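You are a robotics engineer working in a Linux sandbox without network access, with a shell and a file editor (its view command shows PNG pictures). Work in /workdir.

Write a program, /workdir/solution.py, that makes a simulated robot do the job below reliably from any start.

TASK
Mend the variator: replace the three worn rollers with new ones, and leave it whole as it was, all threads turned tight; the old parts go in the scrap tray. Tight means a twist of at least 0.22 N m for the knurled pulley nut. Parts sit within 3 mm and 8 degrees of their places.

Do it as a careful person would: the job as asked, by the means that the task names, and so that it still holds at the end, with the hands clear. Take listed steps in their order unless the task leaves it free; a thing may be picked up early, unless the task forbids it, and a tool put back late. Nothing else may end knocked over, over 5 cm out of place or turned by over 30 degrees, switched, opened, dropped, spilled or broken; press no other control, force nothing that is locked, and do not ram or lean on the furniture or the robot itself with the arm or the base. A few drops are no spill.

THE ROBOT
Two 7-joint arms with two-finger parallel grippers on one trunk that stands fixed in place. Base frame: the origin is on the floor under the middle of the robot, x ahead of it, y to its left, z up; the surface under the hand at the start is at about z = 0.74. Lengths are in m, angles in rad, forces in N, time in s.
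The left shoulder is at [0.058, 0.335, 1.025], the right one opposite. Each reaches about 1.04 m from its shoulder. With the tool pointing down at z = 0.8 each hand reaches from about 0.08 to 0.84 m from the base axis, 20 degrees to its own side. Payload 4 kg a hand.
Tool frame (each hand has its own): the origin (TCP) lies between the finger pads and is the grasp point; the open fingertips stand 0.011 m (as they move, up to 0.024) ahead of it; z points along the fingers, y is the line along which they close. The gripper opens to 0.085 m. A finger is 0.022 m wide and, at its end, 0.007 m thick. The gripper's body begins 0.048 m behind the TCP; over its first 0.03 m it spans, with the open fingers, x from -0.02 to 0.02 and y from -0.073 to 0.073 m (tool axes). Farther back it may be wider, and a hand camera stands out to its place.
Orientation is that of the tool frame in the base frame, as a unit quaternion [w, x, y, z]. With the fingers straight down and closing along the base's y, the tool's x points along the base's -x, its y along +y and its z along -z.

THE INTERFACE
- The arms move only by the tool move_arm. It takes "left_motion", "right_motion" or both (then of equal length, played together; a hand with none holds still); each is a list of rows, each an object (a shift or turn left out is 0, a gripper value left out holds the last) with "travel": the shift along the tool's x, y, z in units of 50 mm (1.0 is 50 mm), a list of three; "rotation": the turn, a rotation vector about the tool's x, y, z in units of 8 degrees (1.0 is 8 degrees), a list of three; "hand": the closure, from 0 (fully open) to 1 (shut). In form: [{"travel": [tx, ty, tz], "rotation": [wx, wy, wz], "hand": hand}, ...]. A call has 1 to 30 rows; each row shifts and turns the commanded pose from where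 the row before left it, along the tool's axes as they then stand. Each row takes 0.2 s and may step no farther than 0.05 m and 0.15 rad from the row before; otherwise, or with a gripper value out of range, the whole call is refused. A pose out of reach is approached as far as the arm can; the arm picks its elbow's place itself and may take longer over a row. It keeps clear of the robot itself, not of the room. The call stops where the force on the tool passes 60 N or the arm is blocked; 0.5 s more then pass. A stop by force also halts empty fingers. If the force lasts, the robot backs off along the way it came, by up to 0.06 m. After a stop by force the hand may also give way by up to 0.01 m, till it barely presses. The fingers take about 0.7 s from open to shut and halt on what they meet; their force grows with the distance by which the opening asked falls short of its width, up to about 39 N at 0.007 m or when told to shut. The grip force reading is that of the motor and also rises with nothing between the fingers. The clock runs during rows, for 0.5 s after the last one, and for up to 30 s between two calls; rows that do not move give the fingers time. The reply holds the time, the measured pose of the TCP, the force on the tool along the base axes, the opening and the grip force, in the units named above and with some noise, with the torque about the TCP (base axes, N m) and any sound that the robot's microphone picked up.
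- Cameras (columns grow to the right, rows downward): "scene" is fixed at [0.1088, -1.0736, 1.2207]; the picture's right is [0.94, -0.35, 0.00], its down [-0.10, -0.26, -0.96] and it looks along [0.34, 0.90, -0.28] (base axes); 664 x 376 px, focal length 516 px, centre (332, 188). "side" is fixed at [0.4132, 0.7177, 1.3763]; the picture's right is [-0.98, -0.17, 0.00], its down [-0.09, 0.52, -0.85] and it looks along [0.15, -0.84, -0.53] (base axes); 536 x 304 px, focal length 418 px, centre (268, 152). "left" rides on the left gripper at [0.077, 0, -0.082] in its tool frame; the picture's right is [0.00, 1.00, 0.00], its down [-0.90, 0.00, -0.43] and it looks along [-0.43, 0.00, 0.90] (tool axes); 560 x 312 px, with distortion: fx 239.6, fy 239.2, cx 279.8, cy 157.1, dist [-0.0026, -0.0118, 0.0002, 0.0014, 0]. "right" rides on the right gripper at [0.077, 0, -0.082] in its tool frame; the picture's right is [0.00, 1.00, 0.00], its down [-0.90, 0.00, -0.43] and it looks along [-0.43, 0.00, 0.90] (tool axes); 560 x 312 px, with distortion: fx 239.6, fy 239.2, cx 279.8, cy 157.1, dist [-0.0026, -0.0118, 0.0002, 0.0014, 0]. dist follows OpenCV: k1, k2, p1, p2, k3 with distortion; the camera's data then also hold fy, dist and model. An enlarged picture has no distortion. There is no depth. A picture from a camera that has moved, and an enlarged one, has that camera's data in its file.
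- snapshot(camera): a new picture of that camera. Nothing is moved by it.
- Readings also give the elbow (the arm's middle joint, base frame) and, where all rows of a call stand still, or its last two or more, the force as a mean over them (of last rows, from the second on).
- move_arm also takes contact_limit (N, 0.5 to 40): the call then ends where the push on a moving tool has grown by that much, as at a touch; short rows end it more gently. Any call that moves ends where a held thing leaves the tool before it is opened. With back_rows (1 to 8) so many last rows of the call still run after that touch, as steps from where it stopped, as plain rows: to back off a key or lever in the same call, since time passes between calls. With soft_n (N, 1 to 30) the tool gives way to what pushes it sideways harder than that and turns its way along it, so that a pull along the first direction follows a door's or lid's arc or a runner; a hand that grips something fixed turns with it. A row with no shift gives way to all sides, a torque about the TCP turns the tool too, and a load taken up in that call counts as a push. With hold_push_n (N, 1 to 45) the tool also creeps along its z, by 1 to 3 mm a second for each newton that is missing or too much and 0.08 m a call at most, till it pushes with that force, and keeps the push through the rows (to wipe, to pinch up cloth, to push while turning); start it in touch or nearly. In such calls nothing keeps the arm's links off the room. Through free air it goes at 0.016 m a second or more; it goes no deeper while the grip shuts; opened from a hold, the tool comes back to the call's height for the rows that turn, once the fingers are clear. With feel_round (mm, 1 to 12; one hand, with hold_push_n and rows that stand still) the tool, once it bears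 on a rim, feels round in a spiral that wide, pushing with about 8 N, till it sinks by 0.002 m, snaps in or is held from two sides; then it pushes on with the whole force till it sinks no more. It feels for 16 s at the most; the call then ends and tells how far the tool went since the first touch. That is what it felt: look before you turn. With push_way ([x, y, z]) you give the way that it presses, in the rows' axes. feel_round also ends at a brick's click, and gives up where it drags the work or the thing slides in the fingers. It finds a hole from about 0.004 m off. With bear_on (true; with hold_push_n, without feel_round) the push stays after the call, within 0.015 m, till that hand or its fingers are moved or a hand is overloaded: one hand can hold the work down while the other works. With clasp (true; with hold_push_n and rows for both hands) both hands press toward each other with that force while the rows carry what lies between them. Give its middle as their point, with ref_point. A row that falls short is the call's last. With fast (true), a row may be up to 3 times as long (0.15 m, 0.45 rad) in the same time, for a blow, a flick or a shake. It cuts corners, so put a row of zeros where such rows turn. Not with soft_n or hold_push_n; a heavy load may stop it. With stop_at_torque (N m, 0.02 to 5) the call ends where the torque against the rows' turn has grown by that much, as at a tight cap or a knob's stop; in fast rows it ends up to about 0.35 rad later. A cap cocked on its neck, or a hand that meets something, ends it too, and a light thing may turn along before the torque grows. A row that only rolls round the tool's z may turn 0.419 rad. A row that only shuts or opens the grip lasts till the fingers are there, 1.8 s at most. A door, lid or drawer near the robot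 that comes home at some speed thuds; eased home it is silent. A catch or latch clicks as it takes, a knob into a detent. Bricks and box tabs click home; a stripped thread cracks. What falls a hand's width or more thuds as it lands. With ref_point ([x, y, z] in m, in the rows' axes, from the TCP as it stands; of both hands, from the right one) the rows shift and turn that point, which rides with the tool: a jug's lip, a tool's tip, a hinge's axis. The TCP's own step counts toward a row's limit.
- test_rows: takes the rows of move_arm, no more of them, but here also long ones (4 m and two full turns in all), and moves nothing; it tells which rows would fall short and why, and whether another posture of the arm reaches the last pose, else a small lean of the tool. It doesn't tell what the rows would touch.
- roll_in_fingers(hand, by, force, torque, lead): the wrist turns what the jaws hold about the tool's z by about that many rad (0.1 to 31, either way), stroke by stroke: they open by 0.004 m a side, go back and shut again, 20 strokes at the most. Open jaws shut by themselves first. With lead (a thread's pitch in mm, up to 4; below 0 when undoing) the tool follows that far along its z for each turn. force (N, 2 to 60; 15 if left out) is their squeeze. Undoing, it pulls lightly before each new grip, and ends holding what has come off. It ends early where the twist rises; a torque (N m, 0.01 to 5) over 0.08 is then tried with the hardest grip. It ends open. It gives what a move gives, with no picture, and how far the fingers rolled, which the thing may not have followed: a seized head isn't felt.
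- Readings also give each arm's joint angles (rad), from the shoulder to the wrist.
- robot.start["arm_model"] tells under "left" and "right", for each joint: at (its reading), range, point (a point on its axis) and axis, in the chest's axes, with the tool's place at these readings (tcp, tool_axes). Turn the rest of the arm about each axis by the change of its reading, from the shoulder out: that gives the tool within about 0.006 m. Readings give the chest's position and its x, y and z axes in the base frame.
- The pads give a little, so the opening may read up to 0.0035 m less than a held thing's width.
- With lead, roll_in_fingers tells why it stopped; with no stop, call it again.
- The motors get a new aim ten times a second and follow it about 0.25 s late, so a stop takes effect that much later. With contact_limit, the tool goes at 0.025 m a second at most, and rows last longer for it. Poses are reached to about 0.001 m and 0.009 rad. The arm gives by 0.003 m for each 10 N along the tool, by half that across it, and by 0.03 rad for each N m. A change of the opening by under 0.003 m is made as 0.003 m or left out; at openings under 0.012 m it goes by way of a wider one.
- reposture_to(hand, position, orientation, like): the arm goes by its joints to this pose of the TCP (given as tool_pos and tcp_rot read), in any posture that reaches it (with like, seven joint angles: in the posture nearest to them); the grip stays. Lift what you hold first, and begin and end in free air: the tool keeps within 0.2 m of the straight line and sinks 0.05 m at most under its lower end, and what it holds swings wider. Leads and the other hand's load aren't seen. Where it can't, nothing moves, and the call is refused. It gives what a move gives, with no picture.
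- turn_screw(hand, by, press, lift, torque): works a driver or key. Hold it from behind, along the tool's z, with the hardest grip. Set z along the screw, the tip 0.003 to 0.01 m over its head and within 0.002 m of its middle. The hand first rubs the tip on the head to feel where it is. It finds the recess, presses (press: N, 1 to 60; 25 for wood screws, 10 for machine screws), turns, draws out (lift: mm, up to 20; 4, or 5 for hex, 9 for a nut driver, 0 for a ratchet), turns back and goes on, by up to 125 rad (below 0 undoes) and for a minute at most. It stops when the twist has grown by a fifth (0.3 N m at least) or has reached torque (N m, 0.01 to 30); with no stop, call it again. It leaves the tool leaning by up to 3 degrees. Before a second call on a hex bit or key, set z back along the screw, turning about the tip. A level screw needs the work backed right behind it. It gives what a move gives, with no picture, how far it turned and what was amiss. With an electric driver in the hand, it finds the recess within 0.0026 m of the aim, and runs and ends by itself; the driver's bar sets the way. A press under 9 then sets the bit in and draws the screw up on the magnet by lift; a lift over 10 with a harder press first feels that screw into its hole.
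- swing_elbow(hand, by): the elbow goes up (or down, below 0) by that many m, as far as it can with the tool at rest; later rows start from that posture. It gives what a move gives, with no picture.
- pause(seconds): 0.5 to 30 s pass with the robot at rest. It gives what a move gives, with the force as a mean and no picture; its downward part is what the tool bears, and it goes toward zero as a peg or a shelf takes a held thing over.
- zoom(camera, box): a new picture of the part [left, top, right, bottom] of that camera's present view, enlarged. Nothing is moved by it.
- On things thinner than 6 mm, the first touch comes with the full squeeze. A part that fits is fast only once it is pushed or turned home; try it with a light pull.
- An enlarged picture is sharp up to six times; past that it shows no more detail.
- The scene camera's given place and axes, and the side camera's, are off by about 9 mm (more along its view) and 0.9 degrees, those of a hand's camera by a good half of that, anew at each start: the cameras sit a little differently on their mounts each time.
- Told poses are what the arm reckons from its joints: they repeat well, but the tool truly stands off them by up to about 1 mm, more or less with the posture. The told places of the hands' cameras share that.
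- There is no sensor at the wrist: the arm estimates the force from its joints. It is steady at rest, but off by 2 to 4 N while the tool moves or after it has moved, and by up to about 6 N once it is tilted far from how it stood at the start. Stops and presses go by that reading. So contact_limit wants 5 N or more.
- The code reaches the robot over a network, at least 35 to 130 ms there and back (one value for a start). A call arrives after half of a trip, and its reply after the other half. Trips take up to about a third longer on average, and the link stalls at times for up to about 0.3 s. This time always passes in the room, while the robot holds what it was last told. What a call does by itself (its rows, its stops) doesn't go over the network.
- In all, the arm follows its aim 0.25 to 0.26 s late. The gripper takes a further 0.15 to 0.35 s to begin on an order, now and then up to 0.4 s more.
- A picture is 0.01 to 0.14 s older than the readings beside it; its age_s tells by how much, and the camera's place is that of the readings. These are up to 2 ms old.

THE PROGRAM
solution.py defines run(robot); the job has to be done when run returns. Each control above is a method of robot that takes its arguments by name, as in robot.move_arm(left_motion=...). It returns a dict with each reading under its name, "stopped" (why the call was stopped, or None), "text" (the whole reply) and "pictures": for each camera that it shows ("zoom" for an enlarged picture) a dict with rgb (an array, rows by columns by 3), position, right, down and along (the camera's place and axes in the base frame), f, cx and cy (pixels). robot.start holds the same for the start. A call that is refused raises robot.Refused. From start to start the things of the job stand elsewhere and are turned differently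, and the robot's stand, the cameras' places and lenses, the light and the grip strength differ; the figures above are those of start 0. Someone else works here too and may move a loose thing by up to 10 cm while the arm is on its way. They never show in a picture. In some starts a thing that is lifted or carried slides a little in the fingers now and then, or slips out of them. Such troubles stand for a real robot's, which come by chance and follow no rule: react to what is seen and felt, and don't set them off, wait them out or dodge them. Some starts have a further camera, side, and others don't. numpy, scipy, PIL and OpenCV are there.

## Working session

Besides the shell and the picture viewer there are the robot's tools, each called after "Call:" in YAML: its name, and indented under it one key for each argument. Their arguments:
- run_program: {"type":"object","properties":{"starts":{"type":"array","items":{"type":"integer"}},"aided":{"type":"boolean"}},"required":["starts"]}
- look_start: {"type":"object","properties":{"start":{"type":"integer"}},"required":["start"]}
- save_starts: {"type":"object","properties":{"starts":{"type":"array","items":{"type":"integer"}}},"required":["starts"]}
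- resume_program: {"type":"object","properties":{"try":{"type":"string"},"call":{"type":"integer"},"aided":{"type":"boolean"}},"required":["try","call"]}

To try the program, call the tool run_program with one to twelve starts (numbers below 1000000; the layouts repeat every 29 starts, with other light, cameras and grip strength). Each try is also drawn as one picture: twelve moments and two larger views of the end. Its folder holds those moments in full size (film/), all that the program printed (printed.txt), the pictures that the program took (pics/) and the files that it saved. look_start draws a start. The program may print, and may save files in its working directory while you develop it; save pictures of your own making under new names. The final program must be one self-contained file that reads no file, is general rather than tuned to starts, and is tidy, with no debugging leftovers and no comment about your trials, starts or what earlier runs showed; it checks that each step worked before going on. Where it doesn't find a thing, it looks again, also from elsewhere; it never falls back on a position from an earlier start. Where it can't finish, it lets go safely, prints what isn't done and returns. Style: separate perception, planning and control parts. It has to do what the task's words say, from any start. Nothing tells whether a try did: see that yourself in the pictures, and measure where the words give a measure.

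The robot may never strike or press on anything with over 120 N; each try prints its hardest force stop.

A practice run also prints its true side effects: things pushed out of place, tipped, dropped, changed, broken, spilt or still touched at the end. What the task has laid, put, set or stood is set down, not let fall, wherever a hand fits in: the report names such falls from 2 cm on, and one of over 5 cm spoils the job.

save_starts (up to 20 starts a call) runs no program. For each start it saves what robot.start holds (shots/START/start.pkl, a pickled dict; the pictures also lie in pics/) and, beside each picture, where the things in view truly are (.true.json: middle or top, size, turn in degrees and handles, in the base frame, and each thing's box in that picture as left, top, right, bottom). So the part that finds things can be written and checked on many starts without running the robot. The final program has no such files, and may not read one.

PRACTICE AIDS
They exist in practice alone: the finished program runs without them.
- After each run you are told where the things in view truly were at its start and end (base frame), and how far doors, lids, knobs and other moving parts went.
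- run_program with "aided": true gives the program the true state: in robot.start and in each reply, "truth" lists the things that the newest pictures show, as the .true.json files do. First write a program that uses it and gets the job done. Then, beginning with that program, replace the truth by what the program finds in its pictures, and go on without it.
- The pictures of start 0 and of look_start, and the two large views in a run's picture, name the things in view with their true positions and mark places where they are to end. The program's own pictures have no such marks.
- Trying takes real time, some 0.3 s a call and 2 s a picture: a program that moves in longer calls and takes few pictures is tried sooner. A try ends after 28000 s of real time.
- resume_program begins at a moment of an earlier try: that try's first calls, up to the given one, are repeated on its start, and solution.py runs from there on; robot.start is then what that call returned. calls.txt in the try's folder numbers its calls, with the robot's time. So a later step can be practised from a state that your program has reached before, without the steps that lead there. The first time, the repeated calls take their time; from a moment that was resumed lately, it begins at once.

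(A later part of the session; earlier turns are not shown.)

Call:
run_program:
  starts: [111,112,113,114,115,116,117,118,119,120,121,122]
  aided: true

```text
start 111: the program ran to its end; ended at 874 s after 290 calls; force stops 0; side effects: none; picture: runs/042_start111/film.png
truly, at the start (base frame, m): blue roller middle [0.524, -0.216, 0.751], turned 77.0 degrees; blue roller middle [0.634, 0.175, 0.751], turned 49.0 degrees; yellow roller middle [0.66, 0.098, 0.801], turned 90.0 degrees; blue roller middle [0.48, -0.098, 0.751], turned 25.0 degrees; yellow roller middle [0.627, 0.041, 0.801], turned -150.0 degrees; ramp plate middle [0.66, 0.06, 0.822], turned -90.0 degrees; knurled pulley nut middle [0.66, 0.06, 0.838], turned -90.0 degrees; worn roller middle [0.66, 0.022, 0.801], turned -90.0 degrees; worn roller middle [0.627, 0.079, 0.801], turned 150.0 degrees; scrap tray top [0.671, -0.186, 0.744], turned 87.0 degrees; roller cradle middle [0.59, -0.16, 0.745], turned -90.0 degrees; scrap tray middle [0.671, -0.186, 0.754], turned 87.0 degrees; roller cradle middle [0.78, -0.16, 0.745], turned -90.0 degrees
truly, at the end (base frame, m): blue roller middle [0.661, 0.022, 0.801], turned 90.0 degrees; yellow roller middle [0.693, 0.041, 0.801], turned -30.0 degrees; blue roller middle [0.693, 0.079, 0.801], turned 30.0 degrees; yellow roller middle [0.66, 0.098, 0.801], turned 90.0 degrees; blue roller middle [0.627, 0.079, 0.801], turned -30.0 degrees; ramp plate middle [0.661, 0.06, 0.822], turned -90.0 degrees; knurled pulley nut middle [0.66, 0.06, 0.838], turned 34.0 degrees; worn roller middle [0.669, -0.229, 0.755], turned -67.0 degrees; worn roller middle [0.668, -0.151, 0.756], turned -67.0 degrees; worn roller middle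 [0.67, -0.186, 0.755], turned 113.0 degrees; scrap tray top [0.671, -0.186, 0.744], turned 87.0 degrees; roller cradle middle [0.73, 0.28, 0.745], turned -90.0 degrees
874s END

start 112: the program ran to its end; ended at 829 s after 277 calls; force stops 0; side effects: none; picture: runs/042_start112/film.png
truly, at the start (base frame, m): blue roller middle [0.55, 0.076, 0.751], turned 82.0 degrees; blue roller middle [0.68, -0.162, 0.751], turned 90.0 degrees; yellow roller middle [0.66, 0.198, 0.801], turned 90.0 degrees; blue roller middle [0.536, -0.172, 0.751], turned -6.0 degrees; yellow roller middle [0.627, 0.141, 0.801], turned -150.0 degrees; ramp plate middle [0.661, 0.16, 0.822], turned -90.0 degrees; knurled pulley nut middle [0.66, 0.16, 0.838], turned -90.0 degrees; worn roller middle [0.66, 0.122, 0.801], turned -90.0 degrees; worn roller middle [0.627, 0.179, 0.801], turned 150.0 degrees; scrap tray top [0.683, -0.011, 0.744], turned -73.0 degrees; roller cradle middle [0.59, -0.06, 0.745], turned -90.0 degrees
truly, at the end (base frame, m): blue roller middle [0.693, 0.179, 0.801], turned -150.0 degrees; yellow roller middle [0.693, 0.141, 0.801], turned -30.0 degrees; blue roller middle [0.66, 0.122, 0.801], turned -90.0 degrees; yellow roller middle [0.66, 0.198, 0.801], turned 90.0 degrees; blue roller middle [0.627, 0.179, 0.801], turned -30.0 degrees; ramp plate middle [0.66, 0.16, 0.822], turned -90.0 degrees; knurled pulley nut middle [0.66, 0.16, 0.838], turned -124.0 degrees; worn roller middle [0.668, -0.03, 0.755], turned 23.0 degrees; worn roller middle [0.698, 0.023, 0.755], turned 45.0 degrees; worn roller middle [0.657, 0.011, 0.755], turned -157.0 degrees; scrap tray top [0.683, -0.011, 0.744], turned -73.0 degrees;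 roller cradle middle [0.73, 0.38, 0.745], turned -90.0 degrees
828s END

start 113: the program ran to its end; ended at 852 s after 274 calls; force stops 0; side effects: none; picture: runs/042_start113/film.png
truly, at the start (base frame, m): blue roller middle [0.576, -0.182, 0.751], turned -79.0 degrees; blue roller middle [0.525, 0.014, 0.751], turned 108.0 degrees; blue roller middle [0.511, 0.163, 0.751], turned 27.0 degrees; yellow roller middle [0.627, 0.141, 0.801], turned -150.0 degrees; ramp plate middle [0.661, 0.16, 0.822], turned -90.0 degrees; knurled pulley nut middle [0.66, 0.16, 0.838], turned -90.0 degrees; worn roller middle [0.66, 0.122, 0.801], turned -90.0 degrees; worn roller middle [0.627, 0.179, 0.801], turned 150.0 degrees; scrap tray top [0.69, -0.084, 0.744], turned -79.0 degrees; roller cradle middle [0.59, -0.06, 0.745], turned -90.0 degrees; roller cradle middle [0.73, 0.38, 0.745], turned -90.0 degrees; scrap tray middle [0.69, -0.084, 0.754], turned -79.0 degrees
truly, at the end (base frame, m): blue roller middle [0.66, 0.123, 0.801], turned -90.0 degrees; blue roller middle [0.627, 0.178, 0.801], turned 150.0 degrees; blue roller middle [0.693, 0.179, 0.801], turned 30.0 degrees; yellow roller middle [0.627, 0.141, 0.801], turned -150.0 degrees; ramp plate middle [0.66, 0.16, 0.822], turned -90.0 degrees; knurled pulley nut middle [0.66, 0.16, 0.838], turned 59.0 degrees; worn roller middle [0.703, -0.095, 0.756], turned 0.0 degrees; worn roller middle [0.708, -0.054, 0.755], turned 0.0 degrees; worn roller middle [0.667, -0.06, 0.755], turned -158.0 degrees; scrap tray top [0.69, -0.084, 0.744], turned -79.0 degrees; roller cradle middle [0.73, 0.38, 0.745], turned -90.0 degrees
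852s END

start 114: the program ran to its end; ended at 954 s after 360 calls; force stops 0; side effects: none; picture: runs/042_start114/film.png
truly, at the start (base frame, m): blue roller middle [0.626, -0.209, 0.751], turned 6.0 degrees; blue roller middle [0.643, 0.062, 0.751], turned 155.0 degrees; blue roller middle [0.408, 0.092, 0.751], turned 86.0 degrees; yellow roller middle [0.627, 0.141, 0.801], turned -150.0 degrees; ramp plate middle [0.661, 0.16, 0.822], turned -90.0 degrees; knurled pulley nut middle [0.66, 0.16, 0.838], turned -90.0 degrees; worn roller middle [0.66, 0.122, 0.801], turned -90.0 degrees; worn roller middle [0.627, 0.179, 0.801], turned 150.0 degrees; scrap tray top [0.698, -0.033, 0.744], turned -92.0 degrees; roller cradle middle [0.59, -0.06, 0.745], turned -90.0 degrees; roller cradle middle [0.73, 0.38, 0.745], turned -90.0 degrees; scrap tray middle [0.698, -0.033, 0.754], turned -92.0 degrees
truly, at the end (base frame, m): blue roller middle [0.659, 0.122, 0.801], turned -90.0 degrees; yellow roller middle [0.693, 0.141, 0.801], turned -30.0 degrees; blue roller middle [0.628, 0.179, 0.801], turned 150.0 degrees; blue roller middle [0.694, 0.179, 0.801], turned -149.0 degrees; yellow roller middle [0.627, 0.141, 0.801], turned -150.0 degrees; ramp plate middle [0.661, 0.16, 0.822], turned -90.0 degrees; knurled pulley nut middle [0.66, 0.16, 0.838], turned -119.0 degrees; worn roller middle [0.7, -0.038, 0.755], turned -67.0 degrees; worn roller middle [0.7, 0.011, 0.755], turned -89.0 degrees; worn roller middle [0.68, -0.005, 0.755], turned -158.0 degrees; scrap tray top [0.698, -0.033, 0.744], turned -92.0 degrees; roller cradle middle [0.73, 0.38, 0.745], turned -90.0 degrees
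533s take the new roller has been moved ; 535s measure the new roller is not where it was ; 640s travel the plate slipped out of the fingers ; 954s END

start 115: the program ran to its end; ended at 829 s after 278 calls; force stops 0; side effects: none; picture: runs/042_start115/film.png
truly, at the start (base frame, m): blue roller middle [0.722, -0.213, 0.751], turned 134.0 degrees; blue roller middle [0.723, 0.247, 0.751], turned 151.0 degrees; blue roller middle [0.527, 0.047, 0.751], turned -17.0 degrees; yellow roller middle [0.677, 0.091, 0.801], turned -150.0 degrees; ramp plate middle [0.71, 0.11, 0.822], turned -90.0 degrees; knurled pulley nut middle [0.71, 0.11, 0.838], turned -90.0 degrees; worn roller middle [0.71, 0.072, 0.801], turned -90.0 degrees; worn roller middle [0.677, 0.129, 0.801], turned 150.0 degrees; scrap tray top [0.726, -0.109, 0.744], turned -81.0 degrees; roller cradle middle [0.64, -0.11, 0.745], turned -90.0 degrees; roller cradle middle [0.78, 0.33, 0.745], turned -90.0 degrees; scrap tray middle [0.726, -0.109, 0.754], turned -81.0 degrees
truly, at the end (base frame, m): blue roller middle [0.711, 0.072, 0.801], turned 90.0 degrees; yellow roller middle [0.743, 0.091, 0.801], turned -30.0 degrees; blue roller middle [0.678, 0.129, 0.801], turned 150.0 degrees; blue roller middle [0.743, 0.129, 0.801], turned 30.0 degrees; yellow roller middle [0.677, 0.091, 0.801], turned -150.0 degrees; ramp plate middle [0.711, 0.111, 0.822], turned -90.0 degrees; knurled pulley nut middle [0.71, 0.11, 0.838], turned -78.0 degrees; worn roller middle [0.747, -0.106, 0.755], turned -22.0 degrees; worn roller middle [0.714, -0.064, 0.756], turned 113.0 degrees; worn roller middle [0.708, -0.112, 0.755], turned -180.0 degrees; scrap tray top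 [0.726, -0.109, 0.744], turned -81.0 degrees; roller cradle middle [0.78, 0.33, 0.745], turned -90.0 degrees
328s travel the plate slipped out of the fingers ; 829s END

start 116: the program ran to its end; ended at 843 s after 278 calls; force stops 0; side effects: none; picture: runs/042_start116/film.png
truly, at the start (base frame, m): blue roller middle [0.551, 0.082, 0.751], turned 71.0 degrees; yellow roller middle [0.693, 0.041, 0.801], turned -30.0 degrees; blue roller middle [0.798, -0.013, 0.751], turned 172.0 degrees; blue roller middle [0.418, -0.157, 0.751], turned -13.0 degrees; yellow roller middle [0.627, 0.041, 0.801], turned -150.0 degrees; ramp plate middle [0.66, 0.06, 0.822], turned -90.0 degrees; knurled pulley nut middle [0.66, 0.06, 0.838], turned -90.0 degrees; worn roller middle [0.66, 0.022, 0.801], turned -90.0 degrees; worn roller middle [0.627, 0.079, 0.801], turned 150.0 degrees; scrap tray top [0.696, -0.125, 0.744], turned -94.0 degrees; roller cradle middle [0.73, 0.28, 0.745], turned -90.0 degrees; roller cradle middle [0.59, -0.16, 0.745], turned -90.0 degrees
truly, at the end (base frame, m): blue roller middle [0.693, 0.079, 0.801], turned -150.0 degrees; blue roller middle [0.66, 0.022, 0.801], turned 90.0 degrees; blue roller middle [0.627, 0.079, 0.801], turned -30.0 degrees; ramp plate middle [0.66, 0.06, 0.822], turned -90.0 degrees; knurled pulley nut middle [0.66, 0.06, 0.838], turned -113.0 degrees; worn roller middle [0.694, -0.172, 0.756], turned -90.0 degrees; worn roller middle [0.696, -0.091, 0.756], turned -68.0 degrees; worn roller middle [0.69, -0.12, 0.756], turned 135.0 degrees; scrap tray top [0.697, -0.125, 0.744], turned -94.0 degrees; roller cradle middle [0.73, 0.28, 0.745], turned -90.0 degrees
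843s END

start 117: the program ran to its end; ended at 911 s after 316 calls; force stops 0; side effects: none; picture: runs/042_start117/film.png
truly, at the start (base frame, m): blue roller middle [0.465, -0.079, 0.751], turned -81.0 degrees; blue roller middle [0.725, 0.151, 0.751], turned -142.0 degrees; blue roller middle [0.522, 0.063, 0.751], turned -66.0 degrees; yellow roller middle [0.577, 0.091, 0.801], turned -150.0 degrees; ramp plate middle [0.61, 0.11, 0.822], turned -90.0 degrees; knurled pulley nut middle [0.61, 0.11, 0.838], turned -90.0 degrees; worn roller middle [0.61, 0.072, 0.801], turned -90.0 degrees; scrap tray top [0.636, -0.138, 0.744], turned -91.0 degrees; roller cradle middle [0.54, -0.11, 0.745], turned -90.0 degrees; scrap tray middle [0.636, -0.138, 0.754], turned -91.0 degrees; roller cradle middle [0.68, 0.33, 0.745], turned -90.0 degrees
truly, at the end (base frame, m): blue roller middle [0.577, 0.129, 0.801], turned -30.0 degrees; blue roller middle [0.61, 0.072, 0.801], turned 90.0 degrees; blue roller middle [0.644, 0.13, 0.801], turned 30.0 degrees; yellow roller middle [0.577, 0.091, 0.801], turned -150.0 degrees; ramp plate middle [0.611, 0.111, 0.822], turned -90.0 degrees; knurled pulley nut middle [0.61, 0.11, 0.838], turned 64.0 degrees; worn roller middle [0.618, -0.153, 0.755], turned 0.0 degrees; worn roller middle [0.618, -0.11, 0.756], turned 0.0 degrees; worn roller middle [0.659, -0.11, 0.755], turned -180.0 degrees; scrap tray top [0.636, -0.138, 0.744], turned -91.0 degrees; roller cradle middle [0.68, 0.33, 0.745], turned -90.0 degrees
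911s END

start 118: the program ran to its end; ended at 853 s after 282 calls; force stops 0; side effects: none; picture: runs/042_start118/film.png
truly, at the start (base frame, m): blue roller middle [0.518, 0.109, 0.752], turned -7.0 degrees; blue roller middle [0.4, -0.059, 0.751], turned 81.0 degrees; yellow roller middle [0.61, 0.148, 0.801], turned 90.0 degrees; blue roller middle [0.464, -0.003, 0.751], turned -47.0 degrees; yellow roller middle [0.577, 0.091, 0.801], turned -150.0 degrees; ramp plate middle [0.611, 0.11, 0.822], turned -90.0 degrees; knurled pulley nut middle [0.61, 0.11, 0.838], turned -90.0 degrees; worn roller middle [0.577, 0.129, 0.801], turned 150.0 degrees; scrap tray top [0.638, -0.12, 0.744], turned -102.0 degrees; roller cradle middle [0.54, -0.11, 0.745], turned -90.0 degrees; roller cradle middle [0.68, 0.33, 0.745], turned -90.0 degrees; scrap tray middle [0.638, -0.12, 0.754], turned -102.0 degrees
truly, at the end (base frame, m): blue roller middle [0.643, 0.128, 0.801], turned 30.0 degrees; yellow roller middle [0.643, 0.091, 0.801], turned -30.0 degrees; blue roller middle [0.577, 0.128, 0.801], turned 150.0 degrees; yellow roller middle [0.61, 0.148, 0.801], turned 90.0 degrees; blue roller middle [0.61, 0.072, 0.801], turned -90.0 degrees; ramp plate middle [0.611, 0.11, 0.822], turned -89.0 degrees; knurled pulley nut middle [0.61, 0.11, 0.838], turned -105.0 degrees; worn roller middle [0.633, -0.154, 0.756], turned -90.0 degrees; worn roller middle [0.626, -0.094, 0.755], turned -22.0 degrees; worn roller middle [0.638, -0.123, 0.755], turned 90.0 degrees; scrap tray top [0.638, -0.12, 0.744], turned -102.0 degrees; roller cradle middle [0.68, 0.33, 0.745], turned -90.0 degrees
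853s END

start 119: the program ran to its end; ended at 825 s after 276 calls; force stops 0; side effects: none; picture: runs/042_start119/film.png
truly, at the start (base frame, m): blue roller middle [0.4, 0.062, 0.751], turned -32.0 degrees; blue roller middle [0.731, 0.202, 0.751], turned 29.0 degrees; blue roller middle [0.577, -0.117, 0.751], turned -158.0 degrees; yellow roller middle [0.577, 0.191, 0.801], turned -150.0 degrees; ramp plate middle [0.61, 0.21, 0.822], turned -90.0 degrees; knurled pulley nut middle [0.61, 0.21, 0.838], turned -90.0 degrees; worn roller middle [0.61, 0.172, 0.801], turned -90.0 degrees; scrap tray top [0.635, -0.004, 0.744], turned -107.0 degrees; roller cradle middle [0.68, 0.43, 0.745], turned -90.0 degrees; roller cradle middle [0.54, -0.01, 0.745], turned -90.0 degrees; scrap tray middle [0.635, -0.004, 0.754], turned -107.0 degrees
truly, at the end (base frame, m): blue roller middle [0.644, 0.229, 0.801], turned 30.0 degrees; yellow roller middle [0.643, 0.191, 0.801], turned -30.0 degrees; blue roller middle [0.576, 0.229, 0.801], turned -30.0 degrees; blue roller middle [0.61, 0.173, 0.801], turned 90.0 degrees; yellow roller middle [0.577, 0.191, 0.801], turned -150.0 degrees; ramp plate middle [0.611, 0.21, 0.822], turned -90.0 degrees; knurled pulley nut middle [0.61, 0.21, 0.838], turned -70.0 degrees; worn roller middle [0.608, -0.024, 0.755], turned -22.0 degrees; worn roller middle [0.647, 0.038, 0.755], turned 68.0 degrees; worn roller middle [0.639, 0.009, 0.755], turned 67.0 degrees; scrap tray top [0.635, -0.004, 0.744], turned -107.0 degrees; roller cradle middle [0.68, 0.43, 0.745], turned -90.0 degrees
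824s END

start 120: the program ran to its end; ended at 869 s after 300 calls; force stops 0; side effects: none; picture: runs/042_start120/film.png
truly, at the start (base frame, m): blue roller middle [0.516, -0.013, 0.751], turned -108.0 degrees; blue roller middle [0.632, 0.17, 0.751], turned -142.0 degrees; blue roller middle [0.548, 0.121, 0.751], turned -51.0 degrees; yellow roller middle [0.627, 0.041, 0.801], turned -150.0 degrees; ramp plate middle [0.66, 0.06, 0.822], turned -90.0 degrees; knurled pulley nut middle [0.66, 0.06, 0.838], turned -90.0 degrees; worn roller middle [0.66, 0.022, 0.801], turned -90.0 degrees; worn roller middle [0.627, 0.079, 0.801], turned 150.0 degrees; scrap tray top [0.668, -0.122, 0.744], turned -91.0 degrees; roller cradle middle [0.73, 0.28, 0.745], turned -90.0 degrees
truly, at the end (base frame, m): blue roller middle [0.628, 0.079, 0.801], turned -29.0 degrees; blue roller middle [0.66, 0.022, 0.801], turned -88.0 degrees; blue roller middle [0.692, 0.079, 0.801], turned 31.0 degrees; yellow roller middle [0.627, 0.041, 0.801], turned -150.0 degrees; ramp plate middle [0.66, 0.061, 0.822], turned -90.0 degrees; knurled pulley nut middle [0.66, 0.06, 0.838], turned -113.0 degrees; worn roller middle [0.68, -0.132, 0.756], turned -22.0 degrees; worn roller middle [0.672, -0.097, 0.755], turned -67.0 degrees; worn roller middle [0.649, -0.135, 0.755], turned 158.0 degrees; scrap tray top [0.668, -0.122, 0.744], turned -91.0 degrees; roller cradle middle [0.73, 0.28, 0.745], turned -90.0 degrees
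316s travel the plate slipped out of the fingers ; 869s END

start 121: the program ran to its end; ended at 873 s after 284 calls; force stops 0; side effects: none; picture: runs/042_start121/film.png
truly, at the start (base frame, m): blue roller middle [0.563, 0.252, 0.751], turned 104.0 degrees; blue roller middle [0.481, 0.077, 0.751], turned 55.0 degrees; blue roller middle [0.689, 0.008, 0.751], turned 85.0 degrees; yellow roller middle [0.577, 0.091, 0.801], turned -150.0 degrees; ramp plate middle [0.61, 0.11, 0.822], turned -90.0 degrees; knurled pulley nut middle [0.61, 0.11, 0.838], turned -90.0 degrees; worn roller middle [0.61, 0.072, 0.801], turned -90.0 degrees; worn roller middle [0.577, 0.129, 0.801], turned 150.0 degrees; scrap tray top [0.643, -0.098, 0.744], turned -89.0 degrees; roller cradle middle [0.54, -0.11, 0.745], turned -90.0 degrees; roller cradle middle [0.68, 0.33, 0.745], turned -90.0 degrees; scrap tray middle [0.643, -0.098, 0.754], turned -89.0 degrees; roller cradle middle [0.73, -0.11, 0.745], turned -90.0 degrees
truly, at the end (base frame, m): blue roller middle [0.577, 0.129, 0.801], turned 151.0 degrees; blue roller middle [0.643, 0.13, 0.801], turned 31.0 degrees; blue roller middle [0.611, 0.073, 0.801], turned 90.0 degrees; yellow roller middle [0.577, 0.091, 0.801], turned -150.0 degrees; ramp plate middle [0.611, 0.11, 0.822], turned -90.0 degrees; knurled pulley nut middle [0.61, 0.11, 0.838], turned 62.0 degrees; worn roller middle [0.665, -0.098, 0.755], turned -23.0 degrees; worn roller middle [0.644, -0.058, 0.755], turned -90.0 degrees; worn roller middle [0.623, -0.084, 0.755], turned -157.0 degrees; scrap tray top [0.643, -0.098, 0.744], turned -89.0 degrees; roller cradle middle [0.68, 0.33, 0.745], turned -90.0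 degrees
873s END

start 122: the program ran to its end; ended at 882 s after 296 calls; force stops 0; side effects: none; picture: runs/042_start122/film.png
truly, at the start (base frame, m): blue roller middle [0.755, -0.223, 0.751], turned 119.0 degrees; blue roller middle [0.516, -0.144, 0.751], turned -29.0 degrees; blue roller middle [0.547, 0.064, 0.751], turned 77.0 degrees; yellow roller middle [0.627, 0.091, 0.801], turned -150.0 degrees; ramp plate middle [0.66, 0.11, 0.822], turned -90.0 degrees; knurled pulley nut middle [0.66, 0.11, 0.838], turned -90.0 degrees; worn roller middle [0.66, 0.072, 0.801], turned -90.0 degrees; scrap tray top [0.682, -0.119, 0.744], turned -93.0 degrees; roller cradle middle [0.59, -0.11, 0.745], turned -90.0 degrees; scrap tray middle [0.682, -0.119, 0.754], turned -93.0 degrees; roller cradle middle [0.78, -0.11, 0.745], turned -90.0 degrees
truly, at the end (base frame, m): blue roller middle [0.66, 0.071, 0.801], turned 90.0 degrees; yellow roller middle [0.693, 0.091, 0.801], turned -30.0 degrees; blue roller middle [0.627, 0.129, 0.801], turned -30.0 degrees; blue roller middle [0.693, 0.129, 0.801], turned -150.0 degrees; yellow roller middle [0.627, 0.091, 0.801], turned -150.0 degrees; ramp plate middle [0.661, 0.11, 0.822], turned -90.0 degrees; knurled pulley nut middle [0.66, 0.11, 0.838], turned 51.0 degrees; worn roller middle [0.694, -0.131, 0.756], turned -22.0 degrees; worn roller middle [0.685, -0.093, 0.755], turned -45.0 degrees; worn roller middle [0.653, -0.131, 0.756], turned 180.0 degrees; scrap tray top [0.682, -0.119, 0.744], turned -93.0 degrees; roller cradle middle [0.73, 0.33, 0.745], turned -90.0 degrees
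882s END
```

```bash
cd /workdir && ls && cat build.sh && wc -l src/*.py
```

```text
__pycache__
ar.py
ba.py
ba2.py
ba3.py
build.sh
c1.py
cases.py
dv.py
e1.py
e_.py
ed.py
g1.py
g2.py
g3.py
geo.py
he0.npy
lg.sh
lib.py
m.png
m1.png
mont.py
mp.out
mp.py
p1.py
pics
runs
shots
solution.py
sp.py
src
src_bak_022
src_bak_023
start0
summ.py
t1.py
t2.py
t3.py
t4.py
t5.py
t6.py
t7.py
tp.py
v_.py
w_.py
x1.py
x2.py
x3.py
x4.py
x5.py
x6.py
x7.py
x8.py
xt.py
#!/bin/bash
cd /workdir
out=${2:-solution.py}
{ cat src/a_geom.py; echo; cat src/b_percep.py; echo; cat src/c_plan.py; echo; echo; cat src/d_control.py; echo; cat src/e_job.py; if [ "$1" = dev ]; then echo; echo; cat src/z_dev.py; fi; } > $out
python3 -m py_compile $out
   271 src/a_geom.py
   863 src/b_percep.py
   386 src/c_plan.py
   184 src/d_control.py
   607 src/e_job.py
   235 src/z_dev.py
  2546 total
```

```bash
cd /workdir && ./build.sh && wc -l solution.py && sed -n 1,420p solution.py
```

```text
2316 solution.py
"""Mend the variator: take off nut and ramp plate, swap the worn rollers for new ones, close it up tight.

The file has five parts: geometry, perception, planning, control and the job itself.
Lengths are in metres, angles in radians, forces in newtons.
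"""
from collections import Counter
from contextlib import suppress
from dataclasses import dataclass, replace
from functools import lru_cache
from itertools import product

import cv2
import numpy as np
from scipy import ndimage
from scipy.spatial.transform import Rotation

# ======================================================================================
# Geometry: the shapes of the parts and of the hand
# ======================================================================================

BENCH_Z = 0.74

# The variator. Its frame lies in the middle of its foot, with x toward a guide post.
FOOT_HALF, FOOT_TOP = 0.070, 0.009
BOLT_AT, BOLT_R, BOLT_TOP = 0.0596, 0.0051, 0.014
RIM_R, RIM_INNER_R, RIM_BOTTOM, RIM_TOP = 0.0623, 0.0583, 0.044, 0.0597
WALL_INNER, WALL_OUTER, WALL_TOP = 0.0097, 0.0127, 0.059
BOSS_R, BOSS_TOP = 0.013, 0.074
SHAFT_R, STUD_R, STUD_TOP = 0.008, 0.005, 0.1035
POST_AT, POST_TOP = 0.055, 0.083
POST_ANGLES = np.radians([0, 120, 240])
SLOT_ANGLES = np.radians([30, 90, 150, 210, 270, 330])
SLOT_AT, SLOT_Z = 0.038, 0.0614

# The ramp plate and the nut. Their frames lie in the middle of their undersides.
PLATE_R, PLATE_TOP = 0.0575, 0.003
SLIDE_FROM, SLIDE_TO, SLIDE_HALF, SLIDE_TOP = 0.0444, 0.058, 0.0076, 0.0053
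NOTCH_FROM, NOTCH_HALF = 0.0487, 0.0068
HUB_R, BORE_R, HUB_TOP = 0.0157, 0.0085, 0.017
NUT_R, NUT_HOLE_R, NUT_TOP = 0.0168, 0.00635, 0.014
NUT_SEAT = BOSS_TOP + HUB_TOP
THREAD_PITCH, THREAD_LENGTH = 0.00125, 0.008

# A roller's frame lies in its middle, with z along its axis.
ROLLER_R, ROLLER_HALF, CORE_R = 0.0115, 0.009, 0.0073
TRAY_HALF, TRAY_TOP, TRAY_FLOOR = np.array([0.065, 0.045]), 0.028, 0.004
CRADLE_TOP = 0.010
LEAFLET_SLOPE = np.radians(57)

FULL_OPENING = 0.085
UP = np.array([0.0, 0.0, 1.0])
FINGERS_DOWN = np.diag([-1.0, 1.0, -1.0])


class Trouble(Exception):
    """A step did not work."""


class FellShort(Trouble):
    """An arm did not get to where it was sent."""


def rotation(vector):
    return cv2.Rodrigues(np.array(vector, float))[0]


def rotation_vector(matrix):
    return Rotation.from_matrix(matrix).as_rotvec()


def unit(vector):
    return vector / np.linalg.norm(vector, axis=-1, keepdims=True)


def heading(angle):
    return np.array([np.cos(angle), np.sin(angle), 0.0])


def bearing(vector):
    return np.arctan2(vector[1], vector[0])


def wrapped(angle, period=2 * np.pi):
    return (angle + period / 2) % period - period / 2


def apart(a, b):
    """Horizontal distance."""
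    return np.linalg.norm((np.asarray(a)[..., :2] - np.asarray(b)[..., :2]), axis=-1)


def attitude(yaw):
    """The tool pointing down, turned by yaw."""
    return rotation(yaw * UP) @ FINGERS_DOWN


def tilt_and_yaw(matrix):
    """Splits a tool attitude into the shortest tilt from straight down and a yaw."""
    axis = np.cross(-UP, matrix[:, 2])
    size = np.linalg.norm(axis)
    tilt = axis * (np.arctan2(size, -matrix[2, 2]) / size) if size > 1e-9 else axis
    return tilt, bearing(-(rotation(-tilt) @ matrix)[:, 0])


class Pose:
    """A place p and an attitude R."""

    def __init__(self, p=(0, 0, 0), R=None):
        self.p = np.array(p, float)
        self.R = np.eye(3) if R is None else R

    @classmethod
    def upright(cls, p, yaw=0.0):
        return cls(p, rotation(yaw * UP))

    @property
    def yaw(self):
        return bearing(self.R[:, 0])

    @property
    def tilt(self):
        """The angle of z from the vertical, either way up."""
        return np.arccos(min(1.0, abs(self.R[2, 2])))

    def __call__(self, points):
        return np.asarray(points, float) @ self.R.T + self.p

    def __matmul__(self, other):
        return Pose(self(other.p), self.R @ other.R)

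    def local(self, points):
        return (np.asarray(points, float) - self.p) @ self.R

    def inverse(self):
        return Pose(-self.p @ self.R, self.R.T)

    def shifted(self, shift):
        return Pose(self.p + shift, self.R)

    def nudged(self, step, axes=np.eye(3)):
        """Shifted by step[:3] and turned by step[3:], both taken along the given axes."""
        return Pose(self.p + axes @ step[:3], rotation(axes @ step[3:]) @ self.R)


@dataclass
class Solid:
    """A box, or with is_round a cylinder about its z."""
    pose: Pose
    half: np.ndarray
    is_round: bool = False

    @classmethod
    def box(cls, low, high):
        low, high = np.array(low, float), np.array(high, float)
        return cls(Pose((low + high) / 2), abs(high - low) / 2)

    @classmethod
    def drum(cls, radius, bottom, top):
        return cls(Pose((bottom + top) / 2 * UP), np.array([radius, radius, (top - bottom) / 2]), True)

    def at(self, frame):
        return Solid(frame @ self.pose, self.half, self.is_round)

    def gap(self, points):
        """Distance from the surface, below zero inside."""
        q = abs(self.pose.local(points))
        if self.is_round:
            q = np.stack([np.hypot(q[:, 0], q[:, 1]), q[:, 2]], 1) - self.half[1:]
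        else:
            q = q - self.half

    def corners(self, margin=0.0):
        if self.is_round:
            shape = [heading(a) + z * UP for z in (-1, 1) for a in np.arange(32) * np.pi / 16]
        else:
            shape = list(product((-1, 1), repeat=3))
        return self.pose(np.array(shape) * (self.half + margin))

    def skin(self, spacing):
        """Points spread over the surface."""
        if self.is_round:
            return self.corners()
        sides = [np.linspace(-1, 1, int(2 * h / spacing) + 2) for h in self.half]
        grid = np.array(list(product(*sides)))
        return self.pose(grid[abs(grid).max(1) > 0.999] * self.half)


def placed(solids, frame):
    return [solid.at(frame) for solid in solids]


ROLLER_SOLID = Solid.drum(ROLLER_R, -ROLLER_HALF, ROLLER_HALF)
TRAY_SOLID = Solid.box([*-TRAY_HALF, 0], [*TRAY_HALF, TRAY_TOP])
TRAY_WALLS = [Solid.box([*(s * (TRAY_HALF - 0.004) * w - TRAY_HALF * (1 - w)), 0],
                        [*(s * TRAY_HALF * w + TRAY_HALF * (1 - w)), TRAY_TOP])
              for s in (-1, 1) for w in np.eye(2)]
PART_SOLIDS = {
    "new roller": [ROLLER_SOLID],
    "worn roller": [ROLLER_SOLID],
    "nut": [Solid.drum(NUT_R, 0, NUT_TOP)],
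    "plate": [Solid.drum(PLATE_R + 0.001, 0, SLIDE_TOP), Solid.drum(HUB_R, 0, HUB_TOP)],
}
FLAT_KINDS = ("plate", "nut")
WIDTH = {"new roller": 2 * ROLLER_HALF, "worn roller": 2 * ROLLER_HALF, "nut": 2 * NUT_R, "plate": 2 * HUB_R}
SIZE = {"new roller": 0.015, "worn roller": 0.015, "nut": NUT_R, "plate": PLATE_R}
VARIATOR_SOLIDS = [
    Solid.box([-FOOT_HALF, -FOOT_HALF, 0], [FOOT_HALF, FOOT_HALF, FOOT_TOP]),
    Solid.drum(0.02, 0, RIM_BOTTOM),
    Solid.drum(RIM_R, RIM_BOTTOM, RIM_TOP),
    Solid.drum(BOSS_R, RIM_TOP, BOSS_TOP),
    Solid.drum(SHAFT_R, BOSS_TOP, STUD_TOP),
    *[Solid.drum(0.006, 0, BOLT_TOP).at(Pose([x * BOLT_AT, y * BOLT_AT, 0])) for x, y in product((-1, 1), repeat=2)],
    *[Solid.box([POST_AT - 0.005, -0.0035, RIM_TOP], [POST_AT + 0.006, 0.0035, POST_TOP]).at(Pose.upright([0, 0, 0], a))
      for a in POST_ANGLES],
]
ROBOT_SOLIDS = [
    Solid.drum(0.045, BENCH_Z, 1.6).at(Pose([-0.06, 0, 0])),
    *[solid.at(Pose([0.06, y, 0])) for y in (-0.335, 0.335)
      for solid in (Solid.drum(0.06, BENCH_Z, 0.9), Solid.drum(0.075, 0.9, 1.15))],
]


def fingertip(opening):
    """How far the fingertips stand ahead of the TCP: the fingers swing on links."""
    return np.sqrt(0.057 ** 2 - (opening / 2 - 0.0055) ** 2) - 0.0326


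def finger_solids(opening):
    """Pads, their backs, knuckles, links and palm, in the tool frame."""
    tip, y = fingertip(opening), opening / 2
    solids = [Solid.box([-0.02, -0.043, -0.08], [0.02, 0.043, -0.048])]
    for s in (-1, 1):
        solids += [Solid.box([-0.011, s * y, tip - 0.038], [0.011, s * (y + 0.0075), tip]),
                   Solid.box([-0.0075, s * (y + 0.0075), tip - 0.04], [0.0075, s * (y + 0.0135), tip - 0.005]),
                   Solid.box([-0.015, s * y, tip - 0.058], [0.015, s * (y + 0.031), tip - 0.038]),
                   Solid.box([-0.02, s * min(y, 0.02), -0.056], [0.02, s * (y + 0.018), tip - 0.058]),
                   Solid.box([-0.014, s * 0.02, -0.056], [0.014, s * min(y + 0.041, 0.075), tip - 0.058]),
                   Solid.box([-0.014, s * 0.02, -0.098], [0.014, s * max(0.068, y + 0.031), -0.056])]
    return solids


@lru_cache(maxsize=None)
def hand_points(opening):
    """Points on the whole hand, with its camera and wrist, in the tool frame."""
    rest = [Solid.box([-0.06, -0.018, -0.127], [-0.037, 0.018, -0.087]),
            Solid.box([0.069, -0.014, -0.124], [0.104, 0.014, -0.089]),
            Solid.box([0.04, -0.045, -0.175], [0.078, 0.045, -0.145]),
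            Solid.drum(0.038, -0.11, -0.08), Solid.drum(0.046, -0.2, -0.145)]
    return np.vstack([s.skin(0.007 if s.pose.p[2] > -0.03 else 0.012) for s in finger_solids(opening) + rest])


@dataclass(eq=False)
class Part:
    """A loose part: a key of PART_SOLIDS and where it is."""
    kind: str
    pose: Pose

    @property
    def solids(self):
        return placed(PART_SOLIDS[self.kind], self.pose)

    @property
    def middle(self):
        return self.solids[0].pose.p

    @property
    def points(self):
        return np.vstack([solid.corners() for solid in self.solids])



# ======================================================================================
# Perception: pictures, colours, and fits of the known shapes to them
# ======================================================================================

class Eye:
    """A hand camera: its told mount, the error of that mount, and the bench's colour in it.

    fingers is where the camera shows the real tool, from the told one.
    """

    def __init__(self, picture, tool):
        self.told_mount = tool.inverse() @ camera_pose(picture)
        self.error, self.fingers = Pose(), Pose()
        self.calibrated = False
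        self.size = np.array(picture["rgb"].shape[1::-1], float)
        self.f, self.centre = picture["f"], np.array([picture["cx"], picture["cy"]])
        self.bench_colour = commonest_colour(picture["rgb"])

    @property
    def mount(self):
        return self.fingers.inverse() @ self.told_mount

    def box_round(self, tool, point, radius):
        """The part of the present view that shows a ball round the point."""
        q = (tool @ self.mount @ self.error).local(point)
        slant = np.linalg.norm(q) / q[2]
        half = self.size / 2 * np.clip(2 * self.f * radius * slant / q[2] / self.size[1], 0.2, 1)
        middle = np.clip(self.centre + self.f * q[:2] / q[2], half, self.size - half)
        return [float(v) for v in (*(middle - half), *(middle + half))]


def camera_pose(picture):
    u, _, vt = np.linalg.svd(np.stack([picture["right"], picture["down"], picture["along"]], 1))
    return Pose(picture["position"], u @ vt)


def commonest_colour(rgb):
    """The colour of the bench, which fills most of a hand camera's picture."""
    pixels = cv2.blur(rgb.astype(np.float32), (5, 5))[::4, ::4].reshape(-1, 3) + 4
    pixels = pixels[pixels[:, 1] > 45]
    hue = np.log(pixels[:, ::2] / pixels[:, 1:2])
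    counts, u, v = np.histogram2d(*hue.T, bins=np.arange(-1, 1, 0.02))
    i, j = np.unravel_index(np.argmax(ndimage.gaussian_filter(counts, 1)), counts.shape)
    return np.median(pixels[np.linalg.norm(hue - [u[i] + 0.01, v[j] + 0.01], axis=1) < 0.05], 0)


class View:
    """One undistorted picture of a hand camera. Colours are taken relative to the bench's."""

    def __init__(self, picture, eye, tcp, opening):
        """The camera's place is reckoned from the told TCP, which is what the arm is steered by."""
        told_tool = Pose(tcp, camera_pose(picture).R @ eye.told_mount.R.T)
        self.eye, self.opening = eye, opening
        self.told, self.tool = told_tool @ eye.told_mount, told_tool @ eye.fingers
        self.f, self.centre = picture["f"], np.array([picture["cx"], picture["cy"]]) - 0.5
        self.image = (cv2.GaussianBlur(picture["rgb"].astype(np.float32), (0, 0), 0.9) + 4) / eye.bench_colour
        self.shape, self.glare = self.image.shape[:2], picture["rgb"][..., 1] > 225
        log = np.log(self.image)
        self.red, self.blue, self.light = log[..., 0] - log[..., 1], log[..., 2] - log[..., 1], log[..., 1]
        self.hidden = self.cover(placed(finger_solids(opening), self.tool), 0.001 if eye.calibrated else 0.007)

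    @property
    def camera(self):
        return self.told @ self.eye.error

    def project(self, points, camera=None):
        q = (camera or self.camera).local(points)
        return q[..., :2] / np.maximum(q[..., 2:], 0.005) * self.f + self.centre

    def on_level(self, pixel, z):
        """Where the ray through a pixel meets the level z, or None if it does not go down."""
        camera = self.camera
        ray = camera.R @ [*((pixel - self.centre) / self.f), 1]
        return camera.p + ray * (z - camera.p[2]) / ray[2] if ray[2] < -0.1 else None

    def pixel_size(self, point):
        return self.camera.local(point)[2] / self.f

    def steep(self, points):
        """Whether the camera looks down on the points steeply enough to place them."""
        sight = points - self.camera.p
        return apart(sight, [0, 0]) < -1.3 * sight[..., 2]

    def cover(self, solids, margin=0.0):
        """The pixels that the solids take up."""
        mask = np.zeros(self.shape, np.uint8)
        for solid in solids:
            pixels = np.clip(self.project(solid.corners(margin)), -9999, 9999)
            cv2.fillConvexPoly(mask, cv2.convexHull(pixels.round().astype(np.int32)), 1)
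        return mask > 0

    def hide(self, solids, margin=0.001):
        self.hidden |= self.cover(solids, margin)

    def read(self, image, points):
        """The image's values at the points; zero outside the picture."""
        x, y = np.moveaxis(self.project(points).round().astype(int), -1, 0)
        inside = (x >= 0) & (x < self.shape[1]) & (y >= 0) & (y < self.shape[0])
        return image[y * inside, x * inside] * inside

    def with_glare(self, mask):
        """The mask together with the glare that borders on it or cuts through it."""
        mask = ndimage.binary_closing(ndimage.binary_opening(mask), iterations=round(self.f / 120))
        return ndimage.binary_propagation(mask, mask=ndimage.binary_dilation(self.glare, iterations=2) | mask)

    def colour(self, name):
        """The pixels that have the colour of the named stuff."""
        red, blue, light = self.red, self.blue, self.light
        grey = (abs(red + 0.12) < 0.13) & (abs(blue - 0.14) < 0.16) & (blue - red > 0.11)
        brassy = blue + 1.5 * red < -0.17
        return ~self.hidden & {
            "bench": lambda: (np.hypot(red, blue) < 0.075) & (light > -0.9),
            "foot": lambda: (abs(red + 0.45) < 0.17) & (abs(blue - 0.35) < 0.15),
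            "tray": lambda: (red > 0.45) & (blue < 0.3),
            "cradle": lambda: (abs(red - 0.1) < 0.1) & (abs(blue + 0.24) < 0.13) & ~brassy,
            "paper": lambda: grey & (light > 0.1),
            "plate": lambda: grey,
            "core": lambda: (blue + 1.5 * red < -0.1) & (blue < 0.05) | self.glare,
            "nut": lambda: self.with_glare(brassy & (abs(red) < 0.25) & (abs(blue + 0.5) < 0.4)),
            "sound roller": lambda: blue < -0.65,
            "new roller": lambda: (blue > 0.5) & (red < -0.25),
            "worn roller": lambda: grey & (light < -0.2),
            "dark": lambda: (np.hypot(red, blue) < 0.25) & (light < -0.65),
            "scrap": lambda: (abs(red) < 0.3) & (abs(blue - 0.13) < 0.25),
        }[name]()

    def stuff(self, kind):
        """The pixels that may show a roller of the kind or the nut, with its core."""
        mask = self.colour(kind) | self.colour("dark") & (kind == "worn roller")
        return ndimage.binary_fill_holes(ndimage.binary_closing(ndimage.binary_opening(mask)))


def blobs(mask, least=6):
    """The connected pieces of a mask, each as an array of pixels (x, y)."""
    labels, _ = ndimage.label(mask, np.ones((3, 3)))
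    pieces = []
    for number, (rows, columns) in enumerate(ndimage.find_objects(labels), 1):
        y, x = np.nonzero(labels[rows, columns] == number)
        if len(x) >= least:
            pieces.append(np.stack([x + columns.start, y + rows.start], 1))
    return pieces


def solve(misfit, spread, softness, rounds=6, start=None):
    """Robust least squares for a small step; spread is each unknown's prior range (0 fixes it)."""
    spread = np.array(spread, float)
    step, free = np.zeros(len(spread)) if start is None else start * (spread > 0), np.flatnonzero(spread)
    for _ in range(rounds):
```

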